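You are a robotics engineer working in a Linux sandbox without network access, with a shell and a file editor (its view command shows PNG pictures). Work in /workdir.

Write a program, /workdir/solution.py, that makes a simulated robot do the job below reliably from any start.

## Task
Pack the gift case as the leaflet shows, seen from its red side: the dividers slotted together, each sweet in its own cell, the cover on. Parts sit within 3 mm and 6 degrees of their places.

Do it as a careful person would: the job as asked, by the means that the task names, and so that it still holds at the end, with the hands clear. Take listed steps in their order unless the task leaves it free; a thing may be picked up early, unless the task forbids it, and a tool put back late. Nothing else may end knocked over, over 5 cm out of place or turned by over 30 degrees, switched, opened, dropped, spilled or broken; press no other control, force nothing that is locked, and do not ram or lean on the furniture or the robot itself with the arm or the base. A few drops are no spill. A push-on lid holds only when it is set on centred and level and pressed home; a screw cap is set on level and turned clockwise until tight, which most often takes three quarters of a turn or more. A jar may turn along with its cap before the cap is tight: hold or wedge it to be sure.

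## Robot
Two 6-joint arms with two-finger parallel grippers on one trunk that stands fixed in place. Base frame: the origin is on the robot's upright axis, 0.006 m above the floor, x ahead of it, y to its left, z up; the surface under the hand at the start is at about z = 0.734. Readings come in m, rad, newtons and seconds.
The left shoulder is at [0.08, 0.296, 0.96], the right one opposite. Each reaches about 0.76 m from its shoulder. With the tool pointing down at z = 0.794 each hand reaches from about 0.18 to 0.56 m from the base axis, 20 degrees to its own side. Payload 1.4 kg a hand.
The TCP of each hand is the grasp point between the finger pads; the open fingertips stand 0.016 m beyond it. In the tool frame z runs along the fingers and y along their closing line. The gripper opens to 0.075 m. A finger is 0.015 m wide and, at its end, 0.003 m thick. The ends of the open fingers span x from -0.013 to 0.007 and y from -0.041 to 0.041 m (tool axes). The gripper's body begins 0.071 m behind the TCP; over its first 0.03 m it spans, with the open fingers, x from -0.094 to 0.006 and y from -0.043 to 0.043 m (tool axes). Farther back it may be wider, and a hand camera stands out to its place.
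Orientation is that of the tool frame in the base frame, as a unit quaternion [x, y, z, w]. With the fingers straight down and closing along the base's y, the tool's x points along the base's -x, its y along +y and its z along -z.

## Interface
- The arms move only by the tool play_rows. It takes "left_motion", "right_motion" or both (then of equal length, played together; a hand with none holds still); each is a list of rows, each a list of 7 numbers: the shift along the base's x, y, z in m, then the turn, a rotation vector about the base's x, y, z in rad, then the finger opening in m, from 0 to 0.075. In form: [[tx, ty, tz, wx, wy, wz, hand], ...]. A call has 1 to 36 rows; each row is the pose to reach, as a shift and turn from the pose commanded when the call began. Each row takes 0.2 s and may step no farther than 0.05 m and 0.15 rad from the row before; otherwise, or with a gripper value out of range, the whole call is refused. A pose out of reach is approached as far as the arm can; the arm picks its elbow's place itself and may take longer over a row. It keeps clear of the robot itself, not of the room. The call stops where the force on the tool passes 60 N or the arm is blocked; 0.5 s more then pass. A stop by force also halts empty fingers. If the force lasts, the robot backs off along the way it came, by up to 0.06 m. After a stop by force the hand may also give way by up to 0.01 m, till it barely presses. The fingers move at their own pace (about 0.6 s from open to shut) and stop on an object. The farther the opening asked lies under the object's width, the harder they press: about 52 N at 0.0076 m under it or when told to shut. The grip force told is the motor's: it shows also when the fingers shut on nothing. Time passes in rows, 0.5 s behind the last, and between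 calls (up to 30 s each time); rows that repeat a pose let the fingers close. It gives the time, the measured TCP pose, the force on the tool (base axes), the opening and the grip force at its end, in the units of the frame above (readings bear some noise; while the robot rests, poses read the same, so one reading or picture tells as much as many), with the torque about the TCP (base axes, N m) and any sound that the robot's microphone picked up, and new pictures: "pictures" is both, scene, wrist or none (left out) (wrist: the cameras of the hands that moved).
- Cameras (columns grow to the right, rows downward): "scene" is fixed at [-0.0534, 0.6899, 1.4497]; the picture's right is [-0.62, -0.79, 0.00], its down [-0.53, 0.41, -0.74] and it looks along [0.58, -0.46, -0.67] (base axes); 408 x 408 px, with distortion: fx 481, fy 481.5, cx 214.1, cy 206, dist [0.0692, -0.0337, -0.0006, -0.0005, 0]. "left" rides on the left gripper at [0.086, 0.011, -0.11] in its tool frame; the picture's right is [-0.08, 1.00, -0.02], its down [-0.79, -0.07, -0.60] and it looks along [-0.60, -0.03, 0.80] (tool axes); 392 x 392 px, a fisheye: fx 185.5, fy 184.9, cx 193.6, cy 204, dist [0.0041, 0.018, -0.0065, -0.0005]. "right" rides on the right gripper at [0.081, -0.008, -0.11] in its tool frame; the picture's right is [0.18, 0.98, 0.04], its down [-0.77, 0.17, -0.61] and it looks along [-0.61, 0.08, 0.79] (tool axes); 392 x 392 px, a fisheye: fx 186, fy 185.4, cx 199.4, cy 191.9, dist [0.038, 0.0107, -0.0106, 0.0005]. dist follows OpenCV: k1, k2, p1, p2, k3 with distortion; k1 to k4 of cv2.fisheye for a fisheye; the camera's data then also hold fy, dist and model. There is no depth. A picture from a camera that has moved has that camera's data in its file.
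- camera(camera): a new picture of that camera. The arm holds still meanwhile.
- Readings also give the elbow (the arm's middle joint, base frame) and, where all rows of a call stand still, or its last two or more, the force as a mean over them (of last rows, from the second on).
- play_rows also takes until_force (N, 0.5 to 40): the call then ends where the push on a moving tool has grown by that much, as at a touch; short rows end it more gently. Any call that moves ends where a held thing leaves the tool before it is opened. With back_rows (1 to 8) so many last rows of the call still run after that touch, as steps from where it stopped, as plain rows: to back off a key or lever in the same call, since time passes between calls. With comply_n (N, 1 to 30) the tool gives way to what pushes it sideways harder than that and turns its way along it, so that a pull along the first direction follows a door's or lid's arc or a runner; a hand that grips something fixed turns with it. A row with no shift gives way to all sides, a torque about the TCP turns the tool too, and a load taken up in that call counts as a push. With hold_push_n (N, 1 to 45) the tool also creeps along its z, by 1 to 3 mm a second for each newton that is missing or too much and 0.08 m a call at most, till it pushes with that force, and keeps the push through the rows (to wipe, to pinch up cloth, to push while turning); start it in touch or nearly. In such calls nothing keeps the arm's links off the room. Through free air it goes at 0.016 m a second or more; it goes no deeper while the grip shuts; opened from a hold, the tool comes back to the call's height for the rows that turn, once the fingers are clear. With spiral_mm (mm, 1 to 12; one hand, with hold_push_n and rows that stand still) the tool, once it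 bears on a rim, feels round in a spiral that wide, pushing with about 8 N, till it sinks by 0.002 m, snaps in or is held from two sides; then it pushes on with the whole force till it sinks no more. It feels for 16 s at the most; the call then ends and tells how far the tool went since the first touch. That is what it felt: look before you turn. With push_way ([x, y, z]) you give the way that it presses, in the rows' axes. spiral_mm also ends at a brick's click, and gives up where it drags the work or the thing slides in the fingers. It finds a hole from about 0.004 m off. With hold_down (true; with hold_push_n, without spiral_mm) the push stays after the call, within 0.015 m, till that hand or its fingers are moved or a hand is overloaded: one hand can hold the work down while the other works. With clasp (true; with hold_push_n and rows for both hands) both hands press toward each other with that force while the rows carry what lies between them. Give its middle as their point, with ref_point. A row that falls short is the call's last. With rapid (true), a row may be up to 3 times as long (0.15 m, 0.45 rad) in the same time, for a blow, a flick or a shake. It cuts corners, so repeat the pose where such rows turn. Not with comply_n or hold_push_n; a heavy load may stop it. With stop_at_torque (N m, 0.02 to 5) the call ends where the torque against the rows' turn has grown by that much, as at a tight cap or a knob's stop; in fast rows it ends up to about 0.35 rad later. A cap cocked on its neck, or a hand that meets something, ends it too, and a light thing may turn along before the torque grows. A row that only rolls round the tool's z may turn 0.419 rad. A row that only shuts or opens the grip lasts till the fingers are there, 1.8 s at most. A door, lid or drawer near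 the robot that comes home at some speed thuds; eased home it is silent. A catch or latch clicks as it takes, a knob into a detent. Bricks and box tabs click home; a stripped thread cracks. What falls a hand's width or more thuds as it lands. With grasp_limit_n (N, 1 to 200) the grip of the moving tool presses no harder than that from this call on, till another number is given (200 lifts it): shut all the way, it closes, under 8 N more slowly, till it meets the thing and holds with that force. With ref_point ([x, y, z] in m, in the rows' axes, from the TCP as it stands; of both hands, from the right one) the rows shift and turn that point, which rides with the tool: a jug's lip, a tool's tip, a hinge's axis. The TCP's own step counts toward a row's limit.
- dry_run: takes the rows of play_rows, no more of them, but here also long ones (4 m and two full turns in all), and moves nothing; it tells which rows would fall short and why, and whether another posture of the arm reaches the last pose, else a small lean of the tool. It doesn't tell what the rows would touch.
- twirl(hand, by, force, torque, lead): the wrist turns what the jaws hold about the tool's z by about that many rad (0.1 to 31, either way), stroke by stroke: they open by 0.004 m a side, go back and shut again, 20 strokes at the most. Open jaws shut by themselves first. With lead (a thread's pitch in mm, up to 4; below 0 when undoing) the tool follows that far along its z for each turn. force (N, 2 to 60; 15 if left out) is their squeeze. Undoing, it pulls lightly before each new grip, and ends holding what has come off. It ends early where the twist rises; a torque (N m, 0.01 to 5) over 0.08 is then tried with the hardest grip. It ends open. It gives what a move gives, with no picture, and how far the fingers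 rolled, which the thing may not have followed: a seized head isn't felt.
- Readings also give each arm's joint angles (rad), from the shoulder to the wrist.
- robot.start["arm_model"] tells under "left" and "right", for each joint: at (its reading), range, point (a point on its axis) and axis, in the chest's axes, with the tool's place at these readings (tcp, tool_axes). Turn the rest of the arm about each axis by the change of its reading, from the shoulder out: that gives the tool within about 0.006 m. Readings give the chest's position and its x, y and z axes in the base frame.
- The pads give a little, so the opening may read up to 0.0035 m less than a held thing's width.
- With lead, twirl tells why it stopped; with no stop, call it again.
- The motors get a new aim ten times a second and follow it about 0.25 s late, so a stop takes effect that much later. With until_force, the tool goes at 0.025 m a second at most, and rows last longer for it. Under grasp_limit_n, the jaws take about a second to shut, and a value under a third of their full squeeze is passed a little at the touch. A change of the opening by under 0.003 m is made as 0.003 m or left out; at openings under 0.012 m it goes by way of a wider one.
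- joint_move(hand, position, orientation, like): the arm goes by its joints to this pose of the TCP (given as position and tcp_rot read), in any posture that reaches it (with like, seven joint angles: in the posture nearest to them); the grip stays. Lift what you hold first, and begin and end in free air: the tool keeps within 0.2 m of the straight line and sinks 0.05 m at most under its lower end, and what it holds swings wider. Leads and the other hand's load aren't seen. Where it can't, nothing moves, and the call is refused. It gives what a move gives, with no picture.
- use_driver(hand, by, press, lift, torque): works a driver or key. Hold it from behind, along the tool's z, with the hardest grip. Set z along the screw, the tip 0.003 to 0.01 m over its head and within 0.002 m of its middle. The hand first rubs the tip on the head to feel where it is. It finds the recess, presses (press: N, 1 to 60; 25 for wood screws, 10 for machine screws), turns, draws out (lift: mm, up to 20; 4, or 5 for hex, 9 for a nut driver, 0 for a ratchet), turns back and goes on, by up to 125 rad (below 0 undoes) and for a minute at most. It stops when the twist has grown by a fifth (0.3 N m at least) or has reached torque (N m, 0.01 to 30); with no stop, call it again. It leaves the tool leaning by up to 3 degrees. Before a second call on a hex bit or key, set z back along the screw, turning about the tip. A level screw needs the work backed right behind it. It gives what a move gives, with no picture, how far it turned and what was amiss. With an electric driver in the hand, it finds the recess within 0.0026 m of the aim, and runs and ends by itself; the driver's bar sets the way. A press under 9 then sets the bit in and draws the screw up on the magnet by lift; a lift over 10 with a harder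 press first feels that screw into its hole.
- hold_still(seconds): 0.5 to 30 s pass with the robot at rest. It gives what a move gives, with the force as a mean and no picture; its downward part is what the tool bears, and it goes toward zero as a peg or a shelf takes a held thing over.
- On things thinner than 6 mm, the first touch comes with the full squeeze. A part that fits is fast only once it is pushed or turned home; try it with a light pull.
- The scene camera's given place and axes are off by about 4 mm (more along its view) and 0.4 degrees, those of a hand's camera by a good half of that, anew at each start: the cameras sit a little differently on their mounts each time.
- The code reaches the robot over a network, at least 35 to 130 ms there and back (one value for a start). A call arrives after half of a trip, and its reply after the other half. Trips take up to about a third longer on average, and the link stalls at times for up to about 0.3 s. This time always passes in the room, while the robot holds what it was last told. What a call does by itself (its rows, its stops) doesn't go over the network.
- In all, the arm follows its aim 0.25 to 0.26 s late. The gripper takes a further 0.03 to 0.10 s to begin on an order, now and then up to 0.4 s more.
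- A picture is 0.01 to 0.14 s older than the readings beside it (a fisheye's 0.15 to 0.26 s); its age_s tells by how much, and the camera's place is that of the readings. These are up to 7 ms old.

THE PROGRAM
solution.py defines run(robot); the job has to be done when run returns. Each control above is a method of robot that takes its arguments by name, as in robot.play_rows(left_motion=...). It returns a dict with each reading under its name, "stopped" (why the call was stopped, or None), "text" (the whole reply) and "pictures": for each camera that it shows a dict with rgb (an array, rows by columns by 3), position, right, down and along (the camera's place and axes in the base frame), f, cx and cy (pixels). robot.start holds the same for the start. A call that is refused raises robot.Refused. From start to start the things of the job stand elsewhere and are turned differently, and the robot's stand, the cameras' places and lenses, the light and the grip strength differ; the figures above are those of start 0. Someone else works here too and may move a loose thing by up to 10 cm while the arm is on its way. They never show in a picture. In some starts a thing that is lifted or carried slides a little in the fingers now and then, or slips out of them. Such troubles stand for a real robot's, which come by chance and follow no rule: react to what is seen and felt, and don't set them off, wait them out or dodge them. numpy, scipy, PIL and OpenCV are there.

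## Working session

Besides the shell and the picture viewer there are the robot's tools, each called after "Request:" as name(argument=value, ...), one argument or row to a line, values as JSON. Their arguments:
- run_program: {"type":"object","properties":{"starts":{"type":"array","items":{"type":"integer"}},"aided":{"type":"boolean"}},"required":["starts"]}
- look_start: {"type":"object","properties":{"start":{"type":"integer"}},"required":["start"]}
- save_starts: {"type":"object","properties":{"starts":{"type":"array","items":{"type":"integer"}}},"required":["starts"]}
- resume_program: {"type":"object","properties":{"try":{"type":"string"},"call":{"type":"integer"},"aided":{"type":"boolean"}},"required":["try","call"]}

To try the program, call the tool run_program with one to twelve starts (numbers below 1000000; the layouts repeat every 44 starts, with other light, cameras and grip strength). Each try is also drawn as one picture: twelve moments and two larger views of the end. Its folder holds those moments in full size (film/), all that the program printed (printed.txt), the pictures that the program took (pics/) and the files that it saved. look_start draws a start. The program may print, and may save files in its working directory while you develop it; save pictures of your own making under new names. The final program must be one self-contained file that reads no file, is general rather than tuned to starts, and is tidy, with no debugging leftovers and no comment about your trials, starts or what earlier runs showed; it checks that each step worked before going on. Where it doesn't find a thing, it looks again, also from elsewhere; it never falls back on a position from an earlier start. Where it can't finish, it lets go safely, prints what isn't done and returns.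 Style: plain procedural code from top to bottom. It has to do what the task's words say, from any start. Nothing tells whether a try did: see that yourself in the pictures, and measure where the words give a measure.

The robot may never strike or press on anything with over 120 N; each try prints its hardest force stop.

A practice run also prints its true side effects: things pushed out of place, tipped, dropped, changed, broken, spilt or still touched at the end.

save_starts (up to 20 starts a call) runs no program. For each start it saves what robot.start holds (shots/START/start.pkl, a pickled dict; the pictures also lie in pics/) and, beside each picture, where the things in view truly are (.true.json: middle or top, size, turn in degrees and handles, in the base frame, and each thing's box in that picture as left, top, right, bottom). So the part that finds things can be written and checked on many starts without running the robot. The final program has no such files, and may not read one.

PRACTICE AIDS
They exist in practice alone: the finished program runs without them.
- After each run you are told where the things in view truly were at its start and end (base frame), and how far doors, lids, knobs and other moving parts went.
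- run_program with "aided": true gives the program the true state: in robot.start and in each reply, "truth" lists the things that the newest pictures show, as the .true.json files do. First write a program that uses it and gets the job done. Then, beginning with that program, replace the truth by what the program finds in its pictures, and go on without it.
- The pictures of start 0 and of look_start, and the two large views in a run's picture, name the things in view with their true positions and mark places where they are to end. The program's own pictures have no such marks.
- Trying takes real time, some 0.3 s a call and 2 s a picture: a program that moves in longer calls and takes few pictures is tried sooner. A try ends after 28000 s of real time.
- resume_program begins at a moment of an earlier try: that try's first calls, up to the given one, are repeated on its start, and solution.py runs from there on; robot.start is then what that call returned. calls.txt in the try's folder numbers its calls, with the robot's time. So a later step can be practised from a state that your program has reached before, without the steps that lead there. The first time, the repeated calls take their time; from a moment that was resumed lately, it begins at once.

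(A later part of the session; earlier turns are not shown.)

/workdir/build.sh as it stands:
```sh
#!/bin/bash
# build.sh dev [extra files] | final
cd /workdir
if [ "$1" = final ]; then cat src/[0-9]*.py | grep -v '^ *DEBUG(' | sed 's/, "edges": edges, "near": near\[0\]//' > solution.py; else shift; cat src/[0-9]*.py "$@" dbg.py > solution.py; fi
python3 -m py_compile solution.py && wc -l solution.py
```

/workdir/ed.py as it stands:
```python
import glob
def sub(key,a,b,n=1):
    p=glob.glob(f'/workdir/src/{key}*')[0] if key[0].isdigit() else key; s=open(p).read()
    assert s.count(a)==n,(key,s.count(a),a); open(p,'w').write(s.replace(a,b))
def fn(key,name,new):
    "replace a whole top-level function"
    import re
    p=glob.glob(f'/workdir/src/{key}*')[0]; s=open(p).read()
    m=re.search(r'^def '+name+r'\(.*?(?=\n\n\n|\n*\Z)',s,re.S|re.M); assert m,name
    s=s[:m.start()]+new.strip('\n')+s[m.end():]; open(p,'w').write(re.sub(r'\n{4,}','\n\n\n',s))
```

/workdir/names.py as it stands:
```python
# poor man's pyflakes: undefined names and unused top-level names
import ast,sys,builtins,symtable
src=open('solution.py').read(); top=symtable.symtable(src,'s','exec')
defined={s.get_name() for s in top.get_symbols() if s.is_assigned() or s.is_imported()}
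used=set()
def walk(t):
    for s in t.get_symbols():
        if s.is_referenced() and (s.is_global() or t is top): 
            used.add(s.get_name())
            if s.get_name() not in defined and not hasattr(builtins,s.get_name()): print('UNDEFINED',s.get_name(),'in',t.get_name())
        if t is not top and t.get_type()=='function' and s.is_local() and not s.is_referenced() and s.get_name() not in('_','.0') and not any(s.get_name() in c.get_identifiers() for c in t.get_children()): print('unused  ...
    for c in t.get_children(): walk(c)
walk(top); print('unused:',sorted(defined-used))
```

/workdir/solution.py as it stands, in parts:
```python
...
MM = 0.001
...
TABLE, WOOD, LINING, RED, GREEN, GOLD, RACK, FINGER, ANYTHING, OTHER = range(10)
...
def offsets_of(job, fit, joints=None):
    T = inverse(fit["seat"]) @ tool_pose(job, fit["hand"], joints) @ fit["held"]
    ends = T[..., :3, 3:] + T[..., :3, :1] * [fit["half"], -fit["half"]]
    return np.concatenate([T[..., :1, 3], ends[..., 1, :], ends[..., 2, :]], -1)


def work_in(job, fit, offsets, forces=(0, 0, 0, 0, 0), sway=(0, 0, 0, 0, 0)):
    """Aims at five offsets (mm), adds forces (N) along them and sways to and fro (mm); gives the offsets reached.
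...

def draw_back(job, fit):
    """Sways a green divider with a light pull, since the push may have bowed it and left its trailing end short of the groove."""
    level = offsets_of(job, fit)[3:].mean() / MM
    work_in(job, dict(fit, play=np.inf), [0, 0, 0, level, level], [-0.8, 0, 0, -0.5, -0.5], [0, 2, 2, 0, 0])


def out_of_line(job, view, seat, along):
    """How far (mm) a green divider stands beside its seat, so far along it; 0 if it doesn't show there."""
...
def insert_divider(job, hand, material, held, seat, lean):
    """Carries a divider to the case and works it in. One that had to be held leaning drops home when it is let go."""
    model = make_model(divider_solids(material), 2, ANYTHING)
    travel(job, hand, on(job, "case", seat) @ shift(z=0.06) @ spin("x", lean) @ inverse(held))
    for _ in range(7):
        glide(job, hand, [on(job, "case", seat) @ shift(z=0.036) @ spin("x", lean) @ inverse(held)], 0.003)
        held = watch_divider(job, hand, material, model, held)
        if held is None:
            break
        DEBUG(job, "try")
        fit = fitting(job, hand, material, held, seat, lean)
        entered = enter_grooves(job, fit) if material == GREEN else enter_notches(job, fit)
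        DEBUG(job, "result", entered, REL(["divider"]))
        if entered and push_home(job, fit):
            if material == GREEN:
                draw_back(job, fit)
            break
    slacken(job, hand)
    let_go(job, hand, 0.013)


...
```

```bash
cd /workdir && for d in runs/064_*; do echo == $d; cat $d/printed.txt; grep -E "DROP|seal|fallen|taken|ends" $d/dbg.txt | cut -c1-190; done
```

```text
== runs/064_start181
[62] ends [0.05 0.58 0.17] [('green', [28, 1, 15], 0)]
[99] ends [0.27 0.64 0.42 0.   0.34 0.27] [('green', [28, 0, 15], 0), ('green', [-28, 0, 15], 0)]
[131] ends [ 3.54  0.64 18.31  0.14  0.5   0.57] [('green', [38, 1, 15], 0), ('green', [-28, 0, 15], 0)]
[149] ends [1.11 0.27 0.4  0.36 0.76 0.3 ] [('green', [28, 0, 15], 0), ('green', [-28, 0, 15], 0)]
[175] ends [0.75 0.21 0.32 0.09 0.44 0.79] [('green', [28, 0, 15], 0), ('green', [-28, 0, 15], 0)]
[206] ends [11.07  7.08  2.87  0.23  0.54  0.96] [('green', [34, -1, 16], 2), ('green', [-28, 0, 15], 0)]
[224] ends [0.61 0.44 0.19 0.32 0.12 0.43] [('green', [28, 0, 15], 0), ('green', [-28, 0, 15], 0)]
[256] ends [0.7  0.36 0.15 1.18 1.11 1.25] [('green', [27, -1, 15], 0), ('green', [-28, -1, 15], 0)]
[288] ends [0.33 0.53 0.61 0.55 0.52 0.9 ] [('green', [29, 1, 15], 0), ('green', [-27, -1, 15], 0)]
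[319] ends [0.55 0.63 0.56 0.1  0.08 0.84] [('green', [29, 1, 15], 0), ('green', [-28, 0, 15], 0)]
[348] ends [0.44 1.11 0.32 0.25 0.31 0.92] [('green', [28, -1, 15], 0), ('green', [-28, 0, 15], 0)]
[382] ends [0.54 0.72 0.59 1.14 0.84 1.16] [('green', [29, -1, 15], 0), ('green', [-27, -1, 15], 0)]
[401] DROP 0.3631
[414] seal 0.9837 0.5771 -0.1367 3.052
[414] fallen [ 581.52 -135.28    7.94    1.93    4.55    0.7 ] [([0.583, -0.137, 0.769], -88.0, 4)]
[428] taken 0.4249 [ 581.81 -135.7     7.32    1.92    4.33    0.6 ]
[449] DROP 0.6131
[462] seal 0.9861 0.57 -0.07116 3.23
[462] fallen [568.34 -61.83  18.99   4.55   2.81   8.39] [([0.568, -0.066, 0.781], -86.0, 9)]
[474] taken 0.4168 [568.02 -62.04  19.     4.4    2.84   8.37]
[496] DROP 0.8631
[509] seal 0.9945 0.5462 0.01326 4.217
[509] fallen [539.03  16.07  25.95   4.3    0.49   4.27] [([0.54, 0.015, 0.785], -86.0, 4)]
[523] taken 0.5819 [540.07  16.43  25.2    4.09   0.26   4.29]
== runs/064_start183
[65] ends [0.27 0.28 0.57] [('green', [28, -1, 15], 0)]
[99] ends [0.17 0.68 0.33 0.03 0.61 0.08] [('green', [28, -1, 15], 0), ('green', [-28, 1, 15], 0)]
[127] ends [0.47 1.48 0.36 0.25 0.79 0.24] [('green', [29, -2, 15], 0), ('green', [-28, 1, 15], 0)]
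[157] ends [0.4  1.16 0.06 0.14 0.74 0.33] [('green', [29, -1, 15], 0), ('green', [-27, 0, 15], 0)]
[196] ends [0.41 1.19 0.79 0.18 0.27 0.42] [('green', [28, 0, 15], 0), ('green', [-29, 0, 15], 0)]
[228] ends [0.3  0.42 0.85 1.35 0.83 1.1 ] [('green', [28, 0, 15], 0), ('green', [-27, 0, 15], 0)]
[254] ends [0.97 1.28 0.95 0.21 0.65 0.46] [('green', [28, -1, 15], 0), ('green', [-28, 0, 15], 0)]
[282] ends [0.08 0.71 0.14 0.51 1.03 0.32] [('green', [28, -1, 15], 0), ('green', [-27, 0, 15], 0)]
[319] ends [ 3.6  19.58  9.12  0.24  7.98  0.79] [('green', [18, 0, 19], 11), ('green', [-28, 0, 15], 0)]
[332] ends [ 5.3   1.41 19.7   0.02  0.53  0.69] [('green', [38, 1, 16], 2), ('green', [-29, 0, 15], 0)]
[350] ends [0.8  1.58 1.08 0.17 0.92 0.64] [('green', [28, 0, 15], 0), ('green', [-28, 1, 15], 0)]
[379] ends [0.43 0.85 0.38 0.14 0.53 0.18] [('green', [28, 0, 15], 0), ('green', [-28, 0, 15], 0)]
[400] DROP 0.3328
[413] seal 0.9925 0.6607 -0.1256 8.247
[413] fallen [ 685.47 -121.49    0.77    8.16    0.31    0.45] [([0.686, -0.12, 0.759], -82.0, 0)]
[425] taken 6.879 [ 686.73 -121.09    0.39    8.28    0.08    0.32]
[447] DROP 0.5828
[460] seal 0.9934 0.6418 -0.05545 6.653
[460] fallen [645.12 -47.61  14.77  16.32   0.72   8.7 ] [([0.646, -0.049, 0.775], -74.0, 9)]
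[470] taken 6.009 [645.62 -47.75  15.09  16.32   0.55   8.6 ]
[491] DROP 0.8328
[504] seal 0.9999 0.6092 0.02723 4.454
[504] fallen [598.31  30.26  24.1    4.81   5.45   7.2 ] [([0.601, 0.031, 0.783], -86.0, 9)]
[515] taken 6.325 [598.38  31.16  24.26   4.93   4.83   7.32]
== runs/064_start277
[63] ends [0.31 0.41 0.06] [('green', [29, 0, 15], 0)]
[97] ends [0.54 0.5  0.28 0.57 0.16 0.23] [('green', [29, 1, 15], 0), ('green', [-29, 1, 15], 0)]
[129] ends [0.63 1.11 0.4  0.11 0.6  0.52] [('green', [28, 1, 15], 0), ('green', [-29, 1, 15], 0)]
[157] ends [0.38 0.56 0.28 9.88 4.59 2.43] [('green', [29, 1, 15], 0), ('green', [-23, -1, 16], 2)]
[173] ends [0.34 0.27 0.49 0.81 0.38 0.35] [('green', [29, 0, 15], 0), ('green', [-29, 0, 15], 0)]
[203] ends [1.57 1.16 1.32 0.12 0.36 0.68] [('green', [30, -1, 15], 0), ('green', [-29, -1, 15], 0)]
[233] ends [0.85 0.48 0.39 0.71 0.61 0.87] [('green', [29, 0, 15], 0), ('green', [-28, 0, 15], 0)]
[263] ends [0.04 0.4  0.12 0.52 0.38 0.62] [('green', [28, 1, 15], 0), ('green', [-28, 0, 15], 0)]
[292] ends [0.45 0.48 0.22 9.41 3.85 2.11] [('green', [28, 1, 15], 0), ('green', [-24, -1, 15], 1)]
[305] ends [0.31 0.37 0.33 0.77 0.34 0.12] [('green', [28, 1, 15], 0), ('green', [-29, 0, 15], 0)]
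[333] ends [1.38 0.82 1.33 0.1  0.18 0.87] [('green', [29, -1, 15], 0), ('green', [-29, 0, 15], 0)]
[366] ends [0.75 0.71 0.19 0.97 1.2  0.92] [('green', [29, -1, 15], 0), ('green', [-28, 0, 15], 0)]
[383] DROP 0.3501
[396] seal 0.9994 0.5722 -0.0792 7.433
[396] fallen [573.52 -71.46  14.23  15.04   0.96   8.43] [([0.574, -0.074, 0.776], -75.0, 8)]
[408] taken 0.4939 [573.39 -71.61  14.1   14.98   0.84   8.38]
[429] DROP 0.6001
[442] seal 0.9999 0.5549 -0.02843 5.635
[442] fallen [549.78 -23.33  20.01   8.16   3.84   8.09] [([0.55, -0.026, 0.78], -82.0, 9)]
[454] taken 0.4463 [549.06 -22.98  19.97   8.22   3.86   8.15]
[475] DROP 0.8501
[488] seal 1 0.5282 0.03481 4
[488] fallen [517.57  34.38  26.78   3.95   4.99   6.28] [([0.517, 0.031, 0.786], -86.0, 8)]
[500] taken 0.7145 [517.    34.83  26.7    3.95   5.12   6.52]
== runs/064_start280
[68] ends [0.01 0.86 0.43] [('green', [28, 0, 15], 0)]
[105] ends [0.28 0.65 0.53 0.7  0.76 0.55] [('green', [28, 0, 15], 0), ('green', [-27, 0, 15], 0)]
[143] ends [0.29 0.94 0.75 0.18 0.67 0.05] [('green', [28, 1, 15], 0), ('green', [-28, 1, 15], 0)]
[171] ends [ 0.46  0.58  0.55 10.51  6.2   2.71] [('green', [28, 1, 15], 0), ('green', [-23, -1, 16], 1)]
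[186] ends [0.39 0.39 1.   1.03 0.49 0.03] [('green', [28, 1, 15], 0), ('green', [-29, -1, 15], 0)]
[217] ends [0.19 0.41 0.47 0.37 0.26 0.45] [('green', [28, -1, 15], 0), ('green', [-28, 0, 15], 0)]
[247] ends [0.08 0.28 0.32 1.27 1.21 1.37] [('green', [27, -1, 15], 0), ('green', [-28, -1, 15], 0)]
[276] ends [0.26 0.66 0.62 0.56 0.65 0.42] [('green', [28, 0, 15], 0), ('green', [-27, 0, 15], 0)]
[304] ends [0.77 0.21 0.84 9.2  3.65 2.22] [('green', [28, 0, 15], 0), ('green', [-23, -2, 15], 1)]
[321] ends [0.71 0.44 0.58 0.95 0.49 0.02] [('green', [28, 1, 15], 0), ('green', [-29, -1, 15], 0)]
[355] ends [1.22 1.4  0.82 0.22 0.36 0.4 ] [('green', [28, -1, 15], 0), ('green', [-29, 0, 15], 0)]
[381] ends [0.66 0.65 0.6  0.22 0.23 0.08] [('green', [28, -1, 15], 0), ('green', [-29, -2, 15], 0)]
[397] DROP 0.278
[410] seal 0.9995 0.586 -0.199 34.49
[410] fallen [ 598.66 -198.01   -0.63   32.7     0.29    0.18] [([0.597, -0.199, 0.758], -57.0, 0)]
[420] taken 0.459 [ 598.55 -198.15   -0.78   32.81    0.28    0.04]
[441] DROP 0.528
[454] seal 1 0.5612 -0.1286 53.31
[454] fallen [ 560.69 -122.88   16.34   50.75   -4.66    5.9 ] [([0.56, -0.128, 0.774], -38.0, 7)]
[464] taken 0.6296 [ 561.16 -123.4    16.23   50.77   -4.8     5.82]
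[486] DROP 0.778
[499] seal 1 0.5442 -0.05379 71.97
[499] fallen [541.16 -47.22  20.14  68.44  -6.29   6.98] [([0.541, -0.052, 0.778], -20.0, 9)]
[510] taken 0.7933 [540.62 -47.71  20.63  68.71  -6.24   7.18]
== runs/064_start283
[62] ends [0.49 0.23 0.96] [('green', [28, 0, 15], 0)]
[101] ends [ 0.45 10.86  1.06  3.07 17.72  0.72] [('green', [28, 0, 15], 0), ('green', [-19, -2, 15], 0)]
[126] ends [0.01 0.39 0.25 0.59 0.63 0.47] [('green', [28, 0, 15], 0), ('green', [-27, 0, 15], 0)]
[160] ends [1.21 0.57 0.19 0.52 0.19 0.58] [('green', [27, 1, 15], 0), ('green', [-27, 1, 15], 0)]
[190] ends [0.84 0.15 0.06 0.54 0.06 0.44] [('green', [27, 1, 15], 0), ('green', [-29, 1, 15], 0)]
[246] ends [0.21 0.13 0.55 0.09 0.39 1.06] [('green', [27, 0, 15], 0), ('green', [-29, 0, 15], 0)]
[275] ends [0.09 0.08 0.36 1.07 0.49 1.45] [('green', [28, 0, 15], 0), ('green', [-27, -1, 15], 0)]
[319] ends [6.24 0.86 1.1  0.51 0.55 0.63] [('green', [25, -1, 15], 0), ('green', [-27, 0, 15], 0)]
[332] ends [0.91 0.63 1.07 0.47 0.16 0.93] [('green', [28, 0, 15], 0), ('green', [-27, 1, 15], 0)]
[366] ends [0.6  0.67 0.41 0.97 1.1  0.61] [('green', [28, 0, 15], 0), ('green', [-28, 0, 15], 0)]
[393] ends [0.68 0.04 0.42 0.01 0.49 0.17] [('green', [27, 1, 15], 0), ('green', [-28, 1, 15], 0)]
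[426] ends [0.19 0.16 1.15 1.07 0.83 0.81] [('green', [27, 1, 15], 0), ('green', [-28, -1, 15], 0)]
[442] DROP 0.393
[455] seal 0.9836 0.5962 -0.2431 -13.91
[455] fallen [ 602.3  -237.85   14.18  -12.66    2.41    7.08] [([0.6, -0.241, 0.789], -103.0, 7)]
[465] taken 0.653 [ 602.47 -239.21   14.12  -12.72    2.36    6.8 ]
[486] DROP 0.643
[499] seal 0.9892 0.5547 -0.164 -5.822
[499] fallen [ 553.89 -155.11   19.15   -6.99    4.71    7.52] [([0.553, -0.159, 0.794], -98.0, 9)]
[509] taken 0.6492 [ 552.65 -156.58   19.79   -7.04    5.13    7.34]
[530] DROP 0.893
[543] seal 0.9986 0.5231 -0.09664 2.63
[543] fallen [520.71 -93.58  24.29   3.96   0.81   4.28] [([0.52, -0.096, 0.797], -86.0, 3)]
[554] taken 0.579 [521.36 -94.78  23.83   3.76   0.32   3.97]
== runs/064_start85
[65] ends [11.29 12.71  0.33] [('green', [21, -1, 17], 0)]
[81] ends [0.5  0.96 0.41] [('green', [29, 0, 15], 0)]
[118] ends [0.62 0.74 0.58 0.68 0.54 0.92] [('green', [29, 0, 15], 0), ('green', [-28, -1, 15], 0)]
[153] ends [ 1.83  0.79 13.17  0.55  0.65  0.76] [('green', [35, 1, 15], 0), ('green', [-29, -1, 15], 0)]
[170] ends [0.94 0.08 0.41 0.41 0.84 0.54] [('green', [28, 0, 15], 0), ('green', [-28, 0, 15], 0)]
[203] ends [0.54 0.22 0.48 0.15 0.45 0.61] [('green', [28, 0, 15], 0), ('green', [-29, 0, 15], 0)]
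[232] ends [1.06 1.15 0.83 0.13 0.53 0.69] [('green', [29, 0, 15], 0), ('green', [-29, 0, 15], 0)]
[263] ends [0.48 0.38 0.3  0.35 0.28 0.81] [('green', [29, 0, 15], 0), ('green', [-28, -1, 15], 0)]
[294] ends [0.52 1.29 0.4  0.34 0.78 0.69] [('green', [29, 0, 15], 0), ('green', [-29, -1, 15], 0)]
[325] ends [ 0.53  0.99  1.23 10.54  7.44  2.21] [('green', [30, 1, 15], 0), ('green', [-22, -1, 15], 1)]
[341] ends [0.51 1.07 0.92 0.17 0.58 0.59] [('green', [30, 1, 15], 0), ('green', [-28, -1, 15], 0)]
[370] ends [0.14 0.81 0.06 0.05 0.49 0.25] [('green', [27, -1, 15], 0), ('green', [-29, -1, 15], 0)]
[404] ends [0.18 0.01 0.45 0.65 0.35 1.07] [('green', [29, 0, 15], 0), ('green', [-28, -1, 15], 0)]
[424] DROP 0.3138
[437] seal 0.9999 0.6075 -0.1928 6.261
[437] fallen [ 608.17 -193.17   11.47    3.86    8.48    0.42] [([0.609, -0.195, 0.769], -86.0, 8)]
[451] taken 1.348 [ 608.48 -194.31   11.74    3.61    8.57    0.22]
[476] DROP 0.5638
[489] seal 1 0.587 -0.1194 5.057
[489] fallen [ 576.7  -117.25   23.57    5.74    9.76    5.67] [([0.578, -0.119, 0.779], -85.0, 11)]
[500] taken 1.368 [ 576.28 -116.81   23.37    5.69   10.04    5.39]
[531] DROP 0.8138
[544] seal 0.9999 0.5498 -0.0626 79.47
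[544] fallen [542.02 -60.84  21.21  81.25  -5.26   4.57] [([0.541, -0.063, 0.777], -8.0, 7)]
[554] taken 2.145 [541.05 -60.98  21.44  81.17  -5.37   4.63]
```

```bash
cd /workdir && cat t64.py; cat t65.py; python3 t64.py 064; python3 t65.py 064
```

```text
import glob,re,sys,numpy as np
n=0
for f in sorted(glob.glob('runs/'+sys.argv[1]+'_*/dbg.txt')):
    out=[];step=''
    for l in open(f):
        if '] STEP' in l: step=l.split()[2][:2]
        m=re.match(r'\[(\d+)\] ends \[(.*?)\]',l)
        if m:
            v=np.array(m[2].split(),float); n+=step=='gr'
            if v.max()>2.7: out.append(f'{step}{m[1]}:{v.round().astype(int).tolist()}'.replace(' ',''))
    if out: print(f[5:-8],*out)
print(n)
import glob,re,sys,numpy as np
R=[]
for f in sorted(glob.glob('runs/'+sys.argv[1]+'_*/dbg.txt')):
    step='';cur=None
    for l in open(f):
        if '] STEP' in l: step=l.split()[2][:2]
        if step!='gr': continue
        m=re.match(r'\[(\d+)\] plan (\w+) \S+ \[(.*?)\] \[(.*?)\]',l)
        if m: h=np.array(m[3].split(),float); w=np.array(m[4].split(),float); plan=(m[2][0],int(np.sign(h[0]*np.cos(np.radians(w[2])))),int(np.sign(h[0])),int(w[3]))
        if '] try' in l: cur=[];p=plan
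        m=re.match(r'\[(\d+)\] +(now|off) (.*)\[(.*?)\]$',l)
        if m and cur is not None:
            n=np.array(m[4].split(),float); k='s' if not m[3] else {-5:'',0.5:'T'}.get(float(m[3][1:].split()[0]),'L')
            if k: cur.append(k+','.join('%d'%round(x) for x in n[:3]))
        if '] result' in l and cur is not None: cur.append('|')
        m=re.match(r'\[(\d+)\] ends \[(.*?)\]',l)
        if m and cur is not None:
            v=np.array(m[2].split(),float)[-3:]; R.append((v.max()>2.7,f[5:-8].replace('_start','_'),p,v.round().astype(int).tolist(),' '.join(cur))); cur=None
from collections import Counter
print(Counter((r[2][2],bool(r[0])) for r in R))
for r in R:
    if r[0]: print(*r[1:])
print()
for r in [r for r in R if not r[0]][-14:]: print(*r[1:])
064_start181 gr131:[4,1,18,0,0,1] gr206:[11,7,3,0,1,1]
064_start183 gr319:[4,20,9,0,8,1] gr332:[5,1,20,0,1,1]
064_start277 gr157:[0,1,0,10,5,2] gr292:[0,0,0,9,4,2]
064_start280 gr171:[0,1,1,11,6,3] gr304:[1,0,1,9,4,2]
064_start283 gr101:[0,11,1,3,18,1] gr319:[6,1,1,1,1,1]
064_start85 gr65:[11,13,0] gr153:[2,1,13,1,1,1] gr325:[1,1,1,11,7,2]
73
Counter({(-1, False): 28, (1, False): 24, (-1, True): 7, (1, True): 1})
064_183 ('l', -1, -1, -10) [0, 8, 1] s-4,0,0 L7,-1,-3 L8,-1,-3 L9,0,-3 s-6,0,0 L4,4,3 L7,0,-3 T12,2,-2 | L5,7,6 L4,3,2 L3,-1,-3 L4,0,-1 L1,-5,-5
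064_277 ('l', 1, -1, 0) [10, 5, 2] s-4,-1,-1 L3,-5,-4 L5,0,0 T5,0,0 | L2,1,1 L1,1,1 L1,4,4
064_277 ('l', 1, -1, 0) [9, 4, 2] s-5,1,1 L3,-4,-2 L5,0,1 T4,1,0 | L0,1,1 L0,1,1 L-1,2,2
064_280 ('l', 1, -1, 0) [11, 6, 3] s-5,0,0 L4,-3,-2 L5,0,2 T6,1,1 | L1,0,1 L2,0,1 L1,3,4
064_280 ('l', 1, -1, 0) [9, 4, 2] s-5,0,0 L4,-4,-2 L5,0,1 T5,0,0 | L1,0,0 L1,0,1
064_283 ('r', -1, -1, 0) [3, 18, 1] s-5,1,0 L4,-2,-2 L3,3,4 L5,-2,-2 L4,0,0 T4,4,2 T3,2,1 | L1,1,1 L-1,1,1
064_85 ('r', -1, 1, 0) [11, 13, 0] s-5,1,1 L1,2,2 L3,0,0 T5,5,2 T4,1,0 | L-1,-1,0 L-1,-1,0 L-1,-1,-1
064_85 ('l', 1, -1, 0) [11, 7, 2] s-6,-3,-3 L1,1,1 T5,-3,-3 T5,0,1 | L0,1,1 L0,1,0 L-1,4,5

064_283 ('r', -1, 1, 0) [0, 0, 1] s-5,-1,0 L5,0,0 T4,2,0 | L1,0,0 L0,-1,-1 L2,1,1 L0,-2,-2
064_283 ('r', -1, -1, 0) [1, 0, 1] s-5,1,0 L5,-3,-3 L3,2,1 T5,7,4 T4,2,1 | L1,0,0 L0,-3,-2
064_283 ('l', 1, -1, 0) [1, 1, 1] s-5,0,0 L6,-3,-1 L6,-3,-1 L8,1,3 s-7,-1,-1 L6,2,4 L6,2,3 L6,0,1 T6,-7,-5 T5,0,1 | L1,1,1 L1,4,4 L1,3,3 L1,3,3 L1,1,2 L1,-1,0
064_283 ('l', 1, -1, 0) [1, 1, 1] s-5,1,1 L6,1,2 T3,-3,-2 T2,1,1 | L-2,1,1 L-1,2,1 L-2,1,1
064_283 ('r', -1, 1, 0) [0, 0, 0] s-5,1,1 L5,0,0 T4,6,3 T2,-1,0 | L0,-3,-2 L0,-2,-1 L-1,-1,0
064_283 ('r', -1, -1, 0) [1, 1, 1] s-5,1,1 L5,-2,-3 L4,1,0 T4,4,2 T3,3,1 T3,2,0 | L-1,1,1 L-1,0,0 L0,-1,-1
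064_85 ('r', -1, -1, 0) [1, 1, 1] s-6,1,1 L3,-4,-3 L2,3,2 L3,2,1 T7,1,-1 | L-1,3,3 L-1,2,3 L-1,2,2 L-1,0,1 L-2,-2,0
064_85 ('l', 1, -1, 0) [1, 1, 1] s-4,2,1 L3,-2,-2 L5,0,1 T6,-4,-3 T5,2,2 T4,-1,0 | L-2,1,1 L-3,2,1
064_85 ('l', 1, -1, 0) [0, 0, 1] s-4,-2,-1 L3,-1,0 T3,-2,-1 | L-1,-1,-1 L-2,-1,0
064_85 ('r', -1, 1, 0) [0, 1, 1] s-5,0,0 L2,1,0 T4,5,2 T2,1,1 | L-2,-1,0 L-3,-4,-3
064_85 ('r', -1, -1, 0) [0, 0, 1] s-6,2,1 L3,1,1 T3,5,3 T2,2,1 | L-1,0,0 L-3,-1,-1
064_85 ('l', 1, 1, 0) [0, 1, 1] s-5,0,0 L4,-3,-2 L5,0,1 T2,-2,-2 | L-2,0,0 L-3,2,1
064_85 ('r', -1, 1, 0) [0, 0, 0] s-5,-1,-1 L2,3,2 L3,1,0 T3,1,0 | L-2,0,0 L-2,-3,-2
064_85 ('r', -1, -1, 0) [1, 0, 1] s-5,-1,-1 L4,-2,-3 L3,1,0 T4,6,5 T4,1,0 | L-1,0,-1 L-1,-3,-2
```

```bash
cd /workdir && python3 t64.py '05[0-8]' | cut -c1-200; grep -E "^\[(29[0-9]|3[0-5][0-9])\]" runs/064_start183/dbg.txt | cut -c1-170 | head -70
```

```text
051_start26 93:[0,0,0,10,2,4]
052_start11 67:[10,3,3]
053_start19 163:[1,1,1,5,3,2]
054_start6 124:[1,1,1,4,4,2]
055_start17 gr65:[9,2,4]
055_start19 gr60:[6,0,2]
055_start33 go150:[1,1,1,4,5,2]
055_start39 gr101:[1,0,1,6,0,2]
055_start41 gr61:[4,16,2] gr112:[13,3,17] gr129:[11,3,7] gr141:[12,3,11]
057_start60 gr99:[0,1,0,10,2,5]
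057_start77 gr101:[0,0,0,9,4,2]
058_start133 gr60:[6,1,4]
058_start137 gr106:[0,0,0,12,2,10] gr119:[0,0,0,10,2,5] gr131:[0,0,0,10,2,5] go209:[0,1,0,3,6,1]
058_start139 gr100:[0,0,0,10,5,2] gr112:[0,0,0,9,3,2] gr128:[0,1,0,11,5,3] gr141:[0,0,1,7,1,2] go310:[0,1,0,4,6,2] go322:[0,1,0,6,1,10] go334:[0,0,0,6,1,12]
058_start141 gr93:[0,0,1,7,2,1]
058_start143 gr97:[0,0,0,12,3,9]
95
[290]   mv l glide<take_divider [613.1  47.6 776.2] lag [ 0.4  0.3 -3.9] [  0  12 -10   3   2   8] F [-1.5, -0.1, -0.8] w 0.0026 52.1 
[291]   mv l glide<take_divider [612.7  47.8 822. ] lag [ 0.2  0.6 -6.2] [-1 14 -6 -1  2  6] F [1.1, -0.6, -1.9] w 0.0026 52.6 
[292]   mv l travel<insert_divider [612.1  47.6 823. ] lag [ 0.1  0.3 -7.8] [-1 16 -2 -6 -2  6] F [1.3, -0.4, -1.2] w 0.0026 52.3 
[293]   mv l glide<insert_divider [612.8  48.  806.3] lag [ 0.7  0.8 -0.4] [-2  4 -6  3 -2  1] F [8.2, -2.6, -0.6] w 0.0026 52 
[294]   fit held 1 14 [ 0.77  0.06 -0.   -0.01 -0.   -0.09]
[294]   fit case 0.78 306 [ 0.09 -0.16 -0.77 -0.12  0.15 -0.22]
[294] try
[295]   mv l work_in<enter_grooves [610.9  43.5 800.7] lag [-1.6 -0.1 -5.3] [ 2  7  2 -1  5  0] F [1.8, 0.5, -0.3] w 0.0026 52.4 
[295]   off [-5.    0.    0.   25.59 37.59] [0 0 0 0 0] 0 [-4.83  1.87  1.86 21.4  32.08]
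[296]   mv l work_in<enter_grooves [612.3  44.9 800.8] lag [-1.7  1.1 -5.9] [ -1   3  16 -11   1   1] F [1.8, -1.4, -0.2] w 0.0026 51.9 
[296] now [-5.    0.    0.   25.59 37.59] [0 0 0 0 0] -0.1118 [-3.63  0.53  0.13 20.89 32.47]
[297]   mv l steer<enter_grooves [614.4  44.8 804.1] lag [-0.4  1.3 -0. ] [ -2  -8  17 -10   0   1] F [-1.0, -0.1, 0.3] w 0.0026 51.8 
[298]   mv l steer<enter_grooves [614.8  44.4 802.4] lag [1.  1.3 3.7] [-4 -9  6 -4 -5 -4] F [-1.7, 1.0, 0.3] w 0.0026 51.8 
[299]   mv l steer<enter_grooves [612.9  43.9 798.1] lag [0.9 1.7 3.5] [-5 -7  2  1 -6 -2] F [-0.4, 0.5, -0.3] w 0.0026 52.1 
[299] now [-4.39  0.01 -0.31 19.41 29.41]
[300]   mv l work_in<enter_grooves [614.3  54.9 795.1] lag [0.5 0.3 1.7] [-1 -3  1 -2 -1 -5] F [-4.3, 0.9, 0.8] w 0.0026 52.2 
[300]   off [ 0.    0.    0.   18.78 27.59] [0.  1.8 0.6 0.  0. ] -0.1118 [ 7.48 -1.38 -2.8  20.56 25.32]
[301]   mv l work_in<enter_grooves [614.5  55.6 795.5] lag [ 1.3 -1.2  3. ] [ 2 -5  0 -5  1  0] F [0.7, 0.0, -0.6] w 0.0026 52.2 
[301]   off [ 0.    0.    0.   18.78 27.59] [0.  1.8 0.6 0.  0. ] 0.01363 [ 8.22 -0.57 -3.2  20.85 25.7 ]
[302]   mv l work_in<enter_grooves [614.   55.9 795.2] lag [ 2.2 -0.8  3.5] [ 1 -6  0 -8  3 -2] F [-0.2, 0.0, -0.4] w 0.0026 51.9 
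[302] now [ 0.    0.    0.   18.78 27.59] [0.  1.8 0.6 0.  0. ] 0.1268 [ 8.52 -0.18 -2.56 20.82 25.37]
[303]   mv l work_in<enter_grooves [611.8  49.5 799.5] lag [-0.4  3.3 -5.2] [ -2  -2  19 -13  13  -1] F [0.1, -0.8, -0.5] w 0.0026 52.1 
[303] now [-5.    0.    0.   25.59 37.59] [0 0 0 0 0] 0.1268 [ 1.5   2.02  0.32 21.55 30.53]
[304]   mv l steer<enter_grooves [613.3  44.3 803.5] lag [0.4 2.8 1. ] [-4 -8 10 -2  4  1] F [0.0, -0.2, -0.8] w 0.0026 52 
[305]   mv l steer<enter_grooves [612.3  43.1 799.9] lag [-0.   2.1  2.8] [ -4 -10  10   0  -2   0] F [-0.5, -0.1, 0.0] w 0.0026 52.8 
[306]   mv l steer<enter_grooves [612.3  43.  797.4] lag [0.1 2.3 2.9] [-6 -8  7  1 -9 -1] F [0.9, -1.3, -0.1] w 0.0026 52.1 
[306] now [-5.95 -0.06  0.5  15.99 29.47]
[307]   mv l work_in<enter_grooves [609.4  52.1 791. ] lag [-1.4 -2.8 -0.5] [  3   0   6  -8 -10  -4] F [-6.4, 0.8, -0.3] w 0.0026 52.4 
[307]   off [ 0.    0.    0.   16.28 27.59] [0.  1.8 0.6 0.  0. ] 0.1268 [ 4.14  3.61  3.07 12.89 22.03]
[308]   mv l work_in<enter_grooves [614.3  54.8 794. ] lag [-0.  -2.6  1.4] [ 3  0 -2 -2 -5  3] F [0.2, -0.6, -0.8] w 0.0026 52.3 
[308] now [ 0.    0.    0.   16.28 27.59] [0.  1.8 0.6 0.  0. ] -0.0736 [ 6.78 -0.28 -2.85 16.67 24.86]
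[309]   mv l work_in<enter_grooves [613.3  58.3 782.5] lag [1.7 0.3 1.6] [-2 -1 -3 -3 -2  3] F [-0.2, -0.8, -0.1] w 0.0026 52.3 
[309] now [ 0.5   0.    0.   16.28 19.59] [0.  0.  1.8 0.  0. ] -0.0736 [12.03  1.68 -1.93 12.85 11.25]
[309] result True [('green', [4, 4, 24], 9), ('green', [-28, 0, 15], 0)]
[310]   mv l work_in<push_home [607.1  50.9 775.6] lag [-0.1  1.4 -1.1] [-3 -2  8 -6 -2  1] F [-0.3, -0.2, 0.0] w 0.0026 52 
[310]   off [ 0.    0.    0.   17.14 17.14] [0. 0. 0. 0. 0.] -0.0736 [5.11 6.65 5.65 6.8  4.12]
[311]   mv l work_in<push_home [610.7  50.4 778.4] lag [-1.4  1.  -1.2] [-2  0  2  6 -3  3] F [-5.8, 0.6, -0.2] w 0.0026 51.7 
[311]   off [ 0.    0.    0.   17.14 17.14] [0. 0. 0. 0. 0.] -0.4427 [4.37 3.   1.68 9.37 7.02]
[312]   mv l work_in<push_home [614.7  49.5 781. ] lag [ 0.1 -1.   0.5] [ 1 -1  3 -5 -4  4] F [9.1, -2.0, -1.2] w 0.0026 52.1 
[312]   off [ 0.    0.    0.   17.14 17.14] [0. 0. 0. 0. 0.] -0.5832 [ 3.07 -1.33 -2.85 11.27  9.92]
[313]   mv l work_in<push_home [612.9  49.9 778.2] lag [ 0.4  0.3 -1.1] [ -2  -1  10 -12  -6   3] F [0.4, -0.3, -0.4] w 0.0026 52 
[313] now [ 0.    0.    0.   17.14 17.14] [0. 0. 0. 0. 0.] -0.4578 [ 3.7   0.49 -0.97  8.72  6.95]
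[314]   mv l work_in<draw_back [617.1  47.5 775.9] lag [ 2.1  4.  -2.5] [ -6   0   8 -12   7  -1] F [8.3, -2.4, -0.9] w 0.0026 52.4 
[314]   off [0.   0.   0.   7.84 7.84] [0 2 2 0 0] -0.4578 [ 0.63 -5.18 -5.44  4.64  5.34]
[315]   mv l slacken<insert_divider [616.7  47.7 776.8] lag [ 0.1  2.4 -1.8] [-3  1  3  1  6 -2] F [-0.4, 0.2, -0.1] w 0.0026 52.1 
[316]   mv l grip<let_go [616.9  47.6 776.4] lag [ 0.2  2.2 -2.2] [-2  2  1  1  6 -2] F [2.3, -1.1, -0.2] w 0.0134 0.2 
[317]   mv l glide<rise [616.5  47.7 824.3] lag [ 0.3  1.6 -2.2] [-3  3  1 -2  0 -2] F [8.8, -2.6, -0.6] w 0.0134 0.1 
[318]   mv l travel<look_at [594.5  91.8 821.1] lag [-0.1  1.3 -4.2] [ -4  14 -12   8  -5   2] F [-0.4, 1.0, -0.1] w 0.0134 0.2 
[319]   fit case 0.73 500 [-0.72 -0.87 -0.15 -0.01 -0.12  0.18]
[319] ends [ 3.6  19.58  9.12  0.24  7.98  0.79] [('green', [18, 0, 19], 11), ('green', [-28, 0, 15], 0)]
[319] plan left 18.57 [  62.74    0.     27.46   -0.   -160.01   -0.  ] [ 0. -4.  0. -4.]
[320]   mv l travel<reach_for [595.7 157.  829.5] lag [-0.2 -1.3  1.4] [ 3 -6  5 -4  2 -3] F [-2.2, 1.7, 0.2] w 0.0454 0 
[321]   fit case 0.68 509 [ 0.11 -0.76 -0.65 -0.14  0.29  0.15]
[322]   mv l glide<reach_for [596.2 158.9 790.4] lag [-0.4 -1.1  1.8] [ 4 -3 -3  7  7 -2] F [0.0, 0.3, 0.1] w 0.0454 0.2 
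[323]   fit case 0.77 588 [-0.38 -0.3   0.42  0.01  0.47 -0.03]
[324]   mv l glide<reach_for [597.8 160.6 770.9] lag [1.  0.3 2.3] [  1  -1 -10   9   6  -1] F [-0.5, -0.3, -0.1] w 0.0454 0 
[325]   mv l steer<reach_for [598.2 160.9 769. ] lag [2.1 0.8 2.4] [ -2   3 -16   9   0  -3] F [-1.2, 0.1, -0.2] w 0.0454 0 
[326]   mv l grip<tuck_end [598.2 160.8 768.6] lag [2.1 0.7 2. ] [ -2  11 -29  19  -2  -6] F [-0.8, 0.1, -0.2] w 0.0048 0.2 
[327]   mv l work_in<tuck_end [609.7 160.  770. ] lag [ 0.4 -1.   1.5] [  1   8 -21  15  -5  -2] F [6.4, 0.0, -1.1] w 0.0048 0.1 
[327] now [0 0 0 0 0] [0 0 0 0 0] 0 [-1.24 -0.25  0.32  1.37  2.34]
[328]   mv l work_in<tuck_end [610.4 161.1 769. ] lag [1.1 0.5 0.2] [ -1   5 -10   4  -1   1] F [0.8, 0.7, 0.3] w 0.0048 0.1 
[328] now [0 0 0 0 0] [0.  2.3 2.3 0.  0. ] 0 [-0.19 -0.93 -1.18  0.34  0.96]
[329]   mv l grip<let_go [610.7 161.1 768.3] lag [ 1.3  0.2 -0.1] [ -1  -3   9 -14  -4   2] F [1.0, -0.1, 1.0] w 0.0198 0 
[330]   mv l glide<rise [609.  161.4 810.9] lag [-1.8  0.2 -7.4] [ -1   7  14 -12  -2   0] F [1.8, 0.7, -0.8] w 0.0198 0.1 
[331]   mv l travel<look_at [599.4  90.2 806.7] lag [-1.2  2.1 -3.6] [ -4  11 -10  13  -4   6] F [-0.4, -0.6, 0.0] w 0.0198 0 
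[332]   fit case 0.7 489 [-1.35  0.35  0.27  0.07 -0.37  0.03]
[332] ends [ 5.3   1.41 19.7   0.02  0.53  0.69] [('green', [38, 1, 16], 2), ('green', [-29, 0, 15], 0)]
[332] plan left 32.87 [ -51.79    0.     27.46   -0.   -160.01   -0.  ] [  0. -10.   0. -10.]
[333]   mv l travel<reach_for [618.3  47.5 830.1] lag [ 1.5 -1.2  3.7] [  1  24 -62  30   1   1] F [-0.5, 0.7, -0.3] w 0.0448 0 
[334]   fit case 0.67 249 [-1.15 -1.83  3.67 -0.43 -0.46 -0.28]
```

```bash
cd /workdir && cat > e1.py <<'EOF'
from ed import *
sub('70','''def draw_back(job, fit):
    """Sways a green divider with a light pull, since the push may have bowed it and left its trailing end short of the groove."""
    level = offsets_of(job, fit)[3:].mean() / MM
    work_in(job, dict(fit, play=np.inf), [0, 0, 0, level, level], [-0.8, 0, 0, -0.5, -0.5], [0, 2, 2, 0, 0])


''','')
sub('70','''            if material == GREEN:
                draw_back(job, fit)
''','')
EOF
PYTHONPATH=. python3 e1.py; ./build.sh final; python3 names.py | grep -v "unused local"; grep -nE "DEBUG|SIX|REL\(|NEAR|COVER\(\)" solution.py; rm -rf bak/src_065; cp -r src bak/src_065; cp solution.py bak/solution_065.py; cat judge.py; head -3 r059.txt
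```

```text
1926 solution.py
unused: ['run']
110:def sample(image, uv, method=cv2.INTER_LINEAR):
import sys,numpy as np
# per line: start, then x y (mm) of 4 dividers, 9 sweets (beehive punch jam rum marzipan punch jam rum beehive), cover
K='BPJRMPJRB'; want=['JRB','RMP','BPJ']
for l in open(sys.argv[1]):
    if not l.strip(): continue
    v=l.split(); s=v[0]; p=np.array(v[1:],float).reshape(-1,2)@[1,1j]; d,sw,c=p[:4],p[4:13],p[13]
    mid=d.mean()
    m0=sw.mean(); ang=np.angle(((sw-m0)**4*-1)[np.argsort(-abs(sw-m0))[:4]].sum())/4
    q=(sw-mid)*np.exp(-1j*ang); g=np.round(q.real/56)+1j*np.round(q.imag/56)
    pitch=((q-q.mean())*g.conj()).real.sum()/(abs(g)**2).sum()
    e=abs(q-g*pitch); grid=[['?']*3 for _ in range(3)]
    for k,z in zip(K,g): grid[int(z.real)+1][1-int(z.imag)]=k
    qd=(d-mid)*np.exp(-1j*ang); gd=np.round(qd.real/28)+1j*np.round(qd.imag/28)
    print(s,'order',[''.join(r) for r in grid]==want,'pitch %.1f yaw %.1f sweets max %.1f'%(pitch,np.degrees(ang),e.max()),'div max %.1f'%abs(qd-gd*pitch/2).max(),'cover %.1f'%abs(c-mid))
220 573 92 543 115 519 85 549 61 499 29 600 95 605 41 493 82 545 89 552 35 486 137 540 142 593 149 546 88
221 525 -51 497 -26 472 -53 501 -79 451 -107 502 -105 444 -2 496 1 500 -52 552 -49 556 -101 447 -54 547 4 498 -53
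222 611 19 582 44 556 14 586 -11 533 -43 638 21 525 66 580 70 583 17 589 -39 643 -34 530 12 634 75 584 16
```

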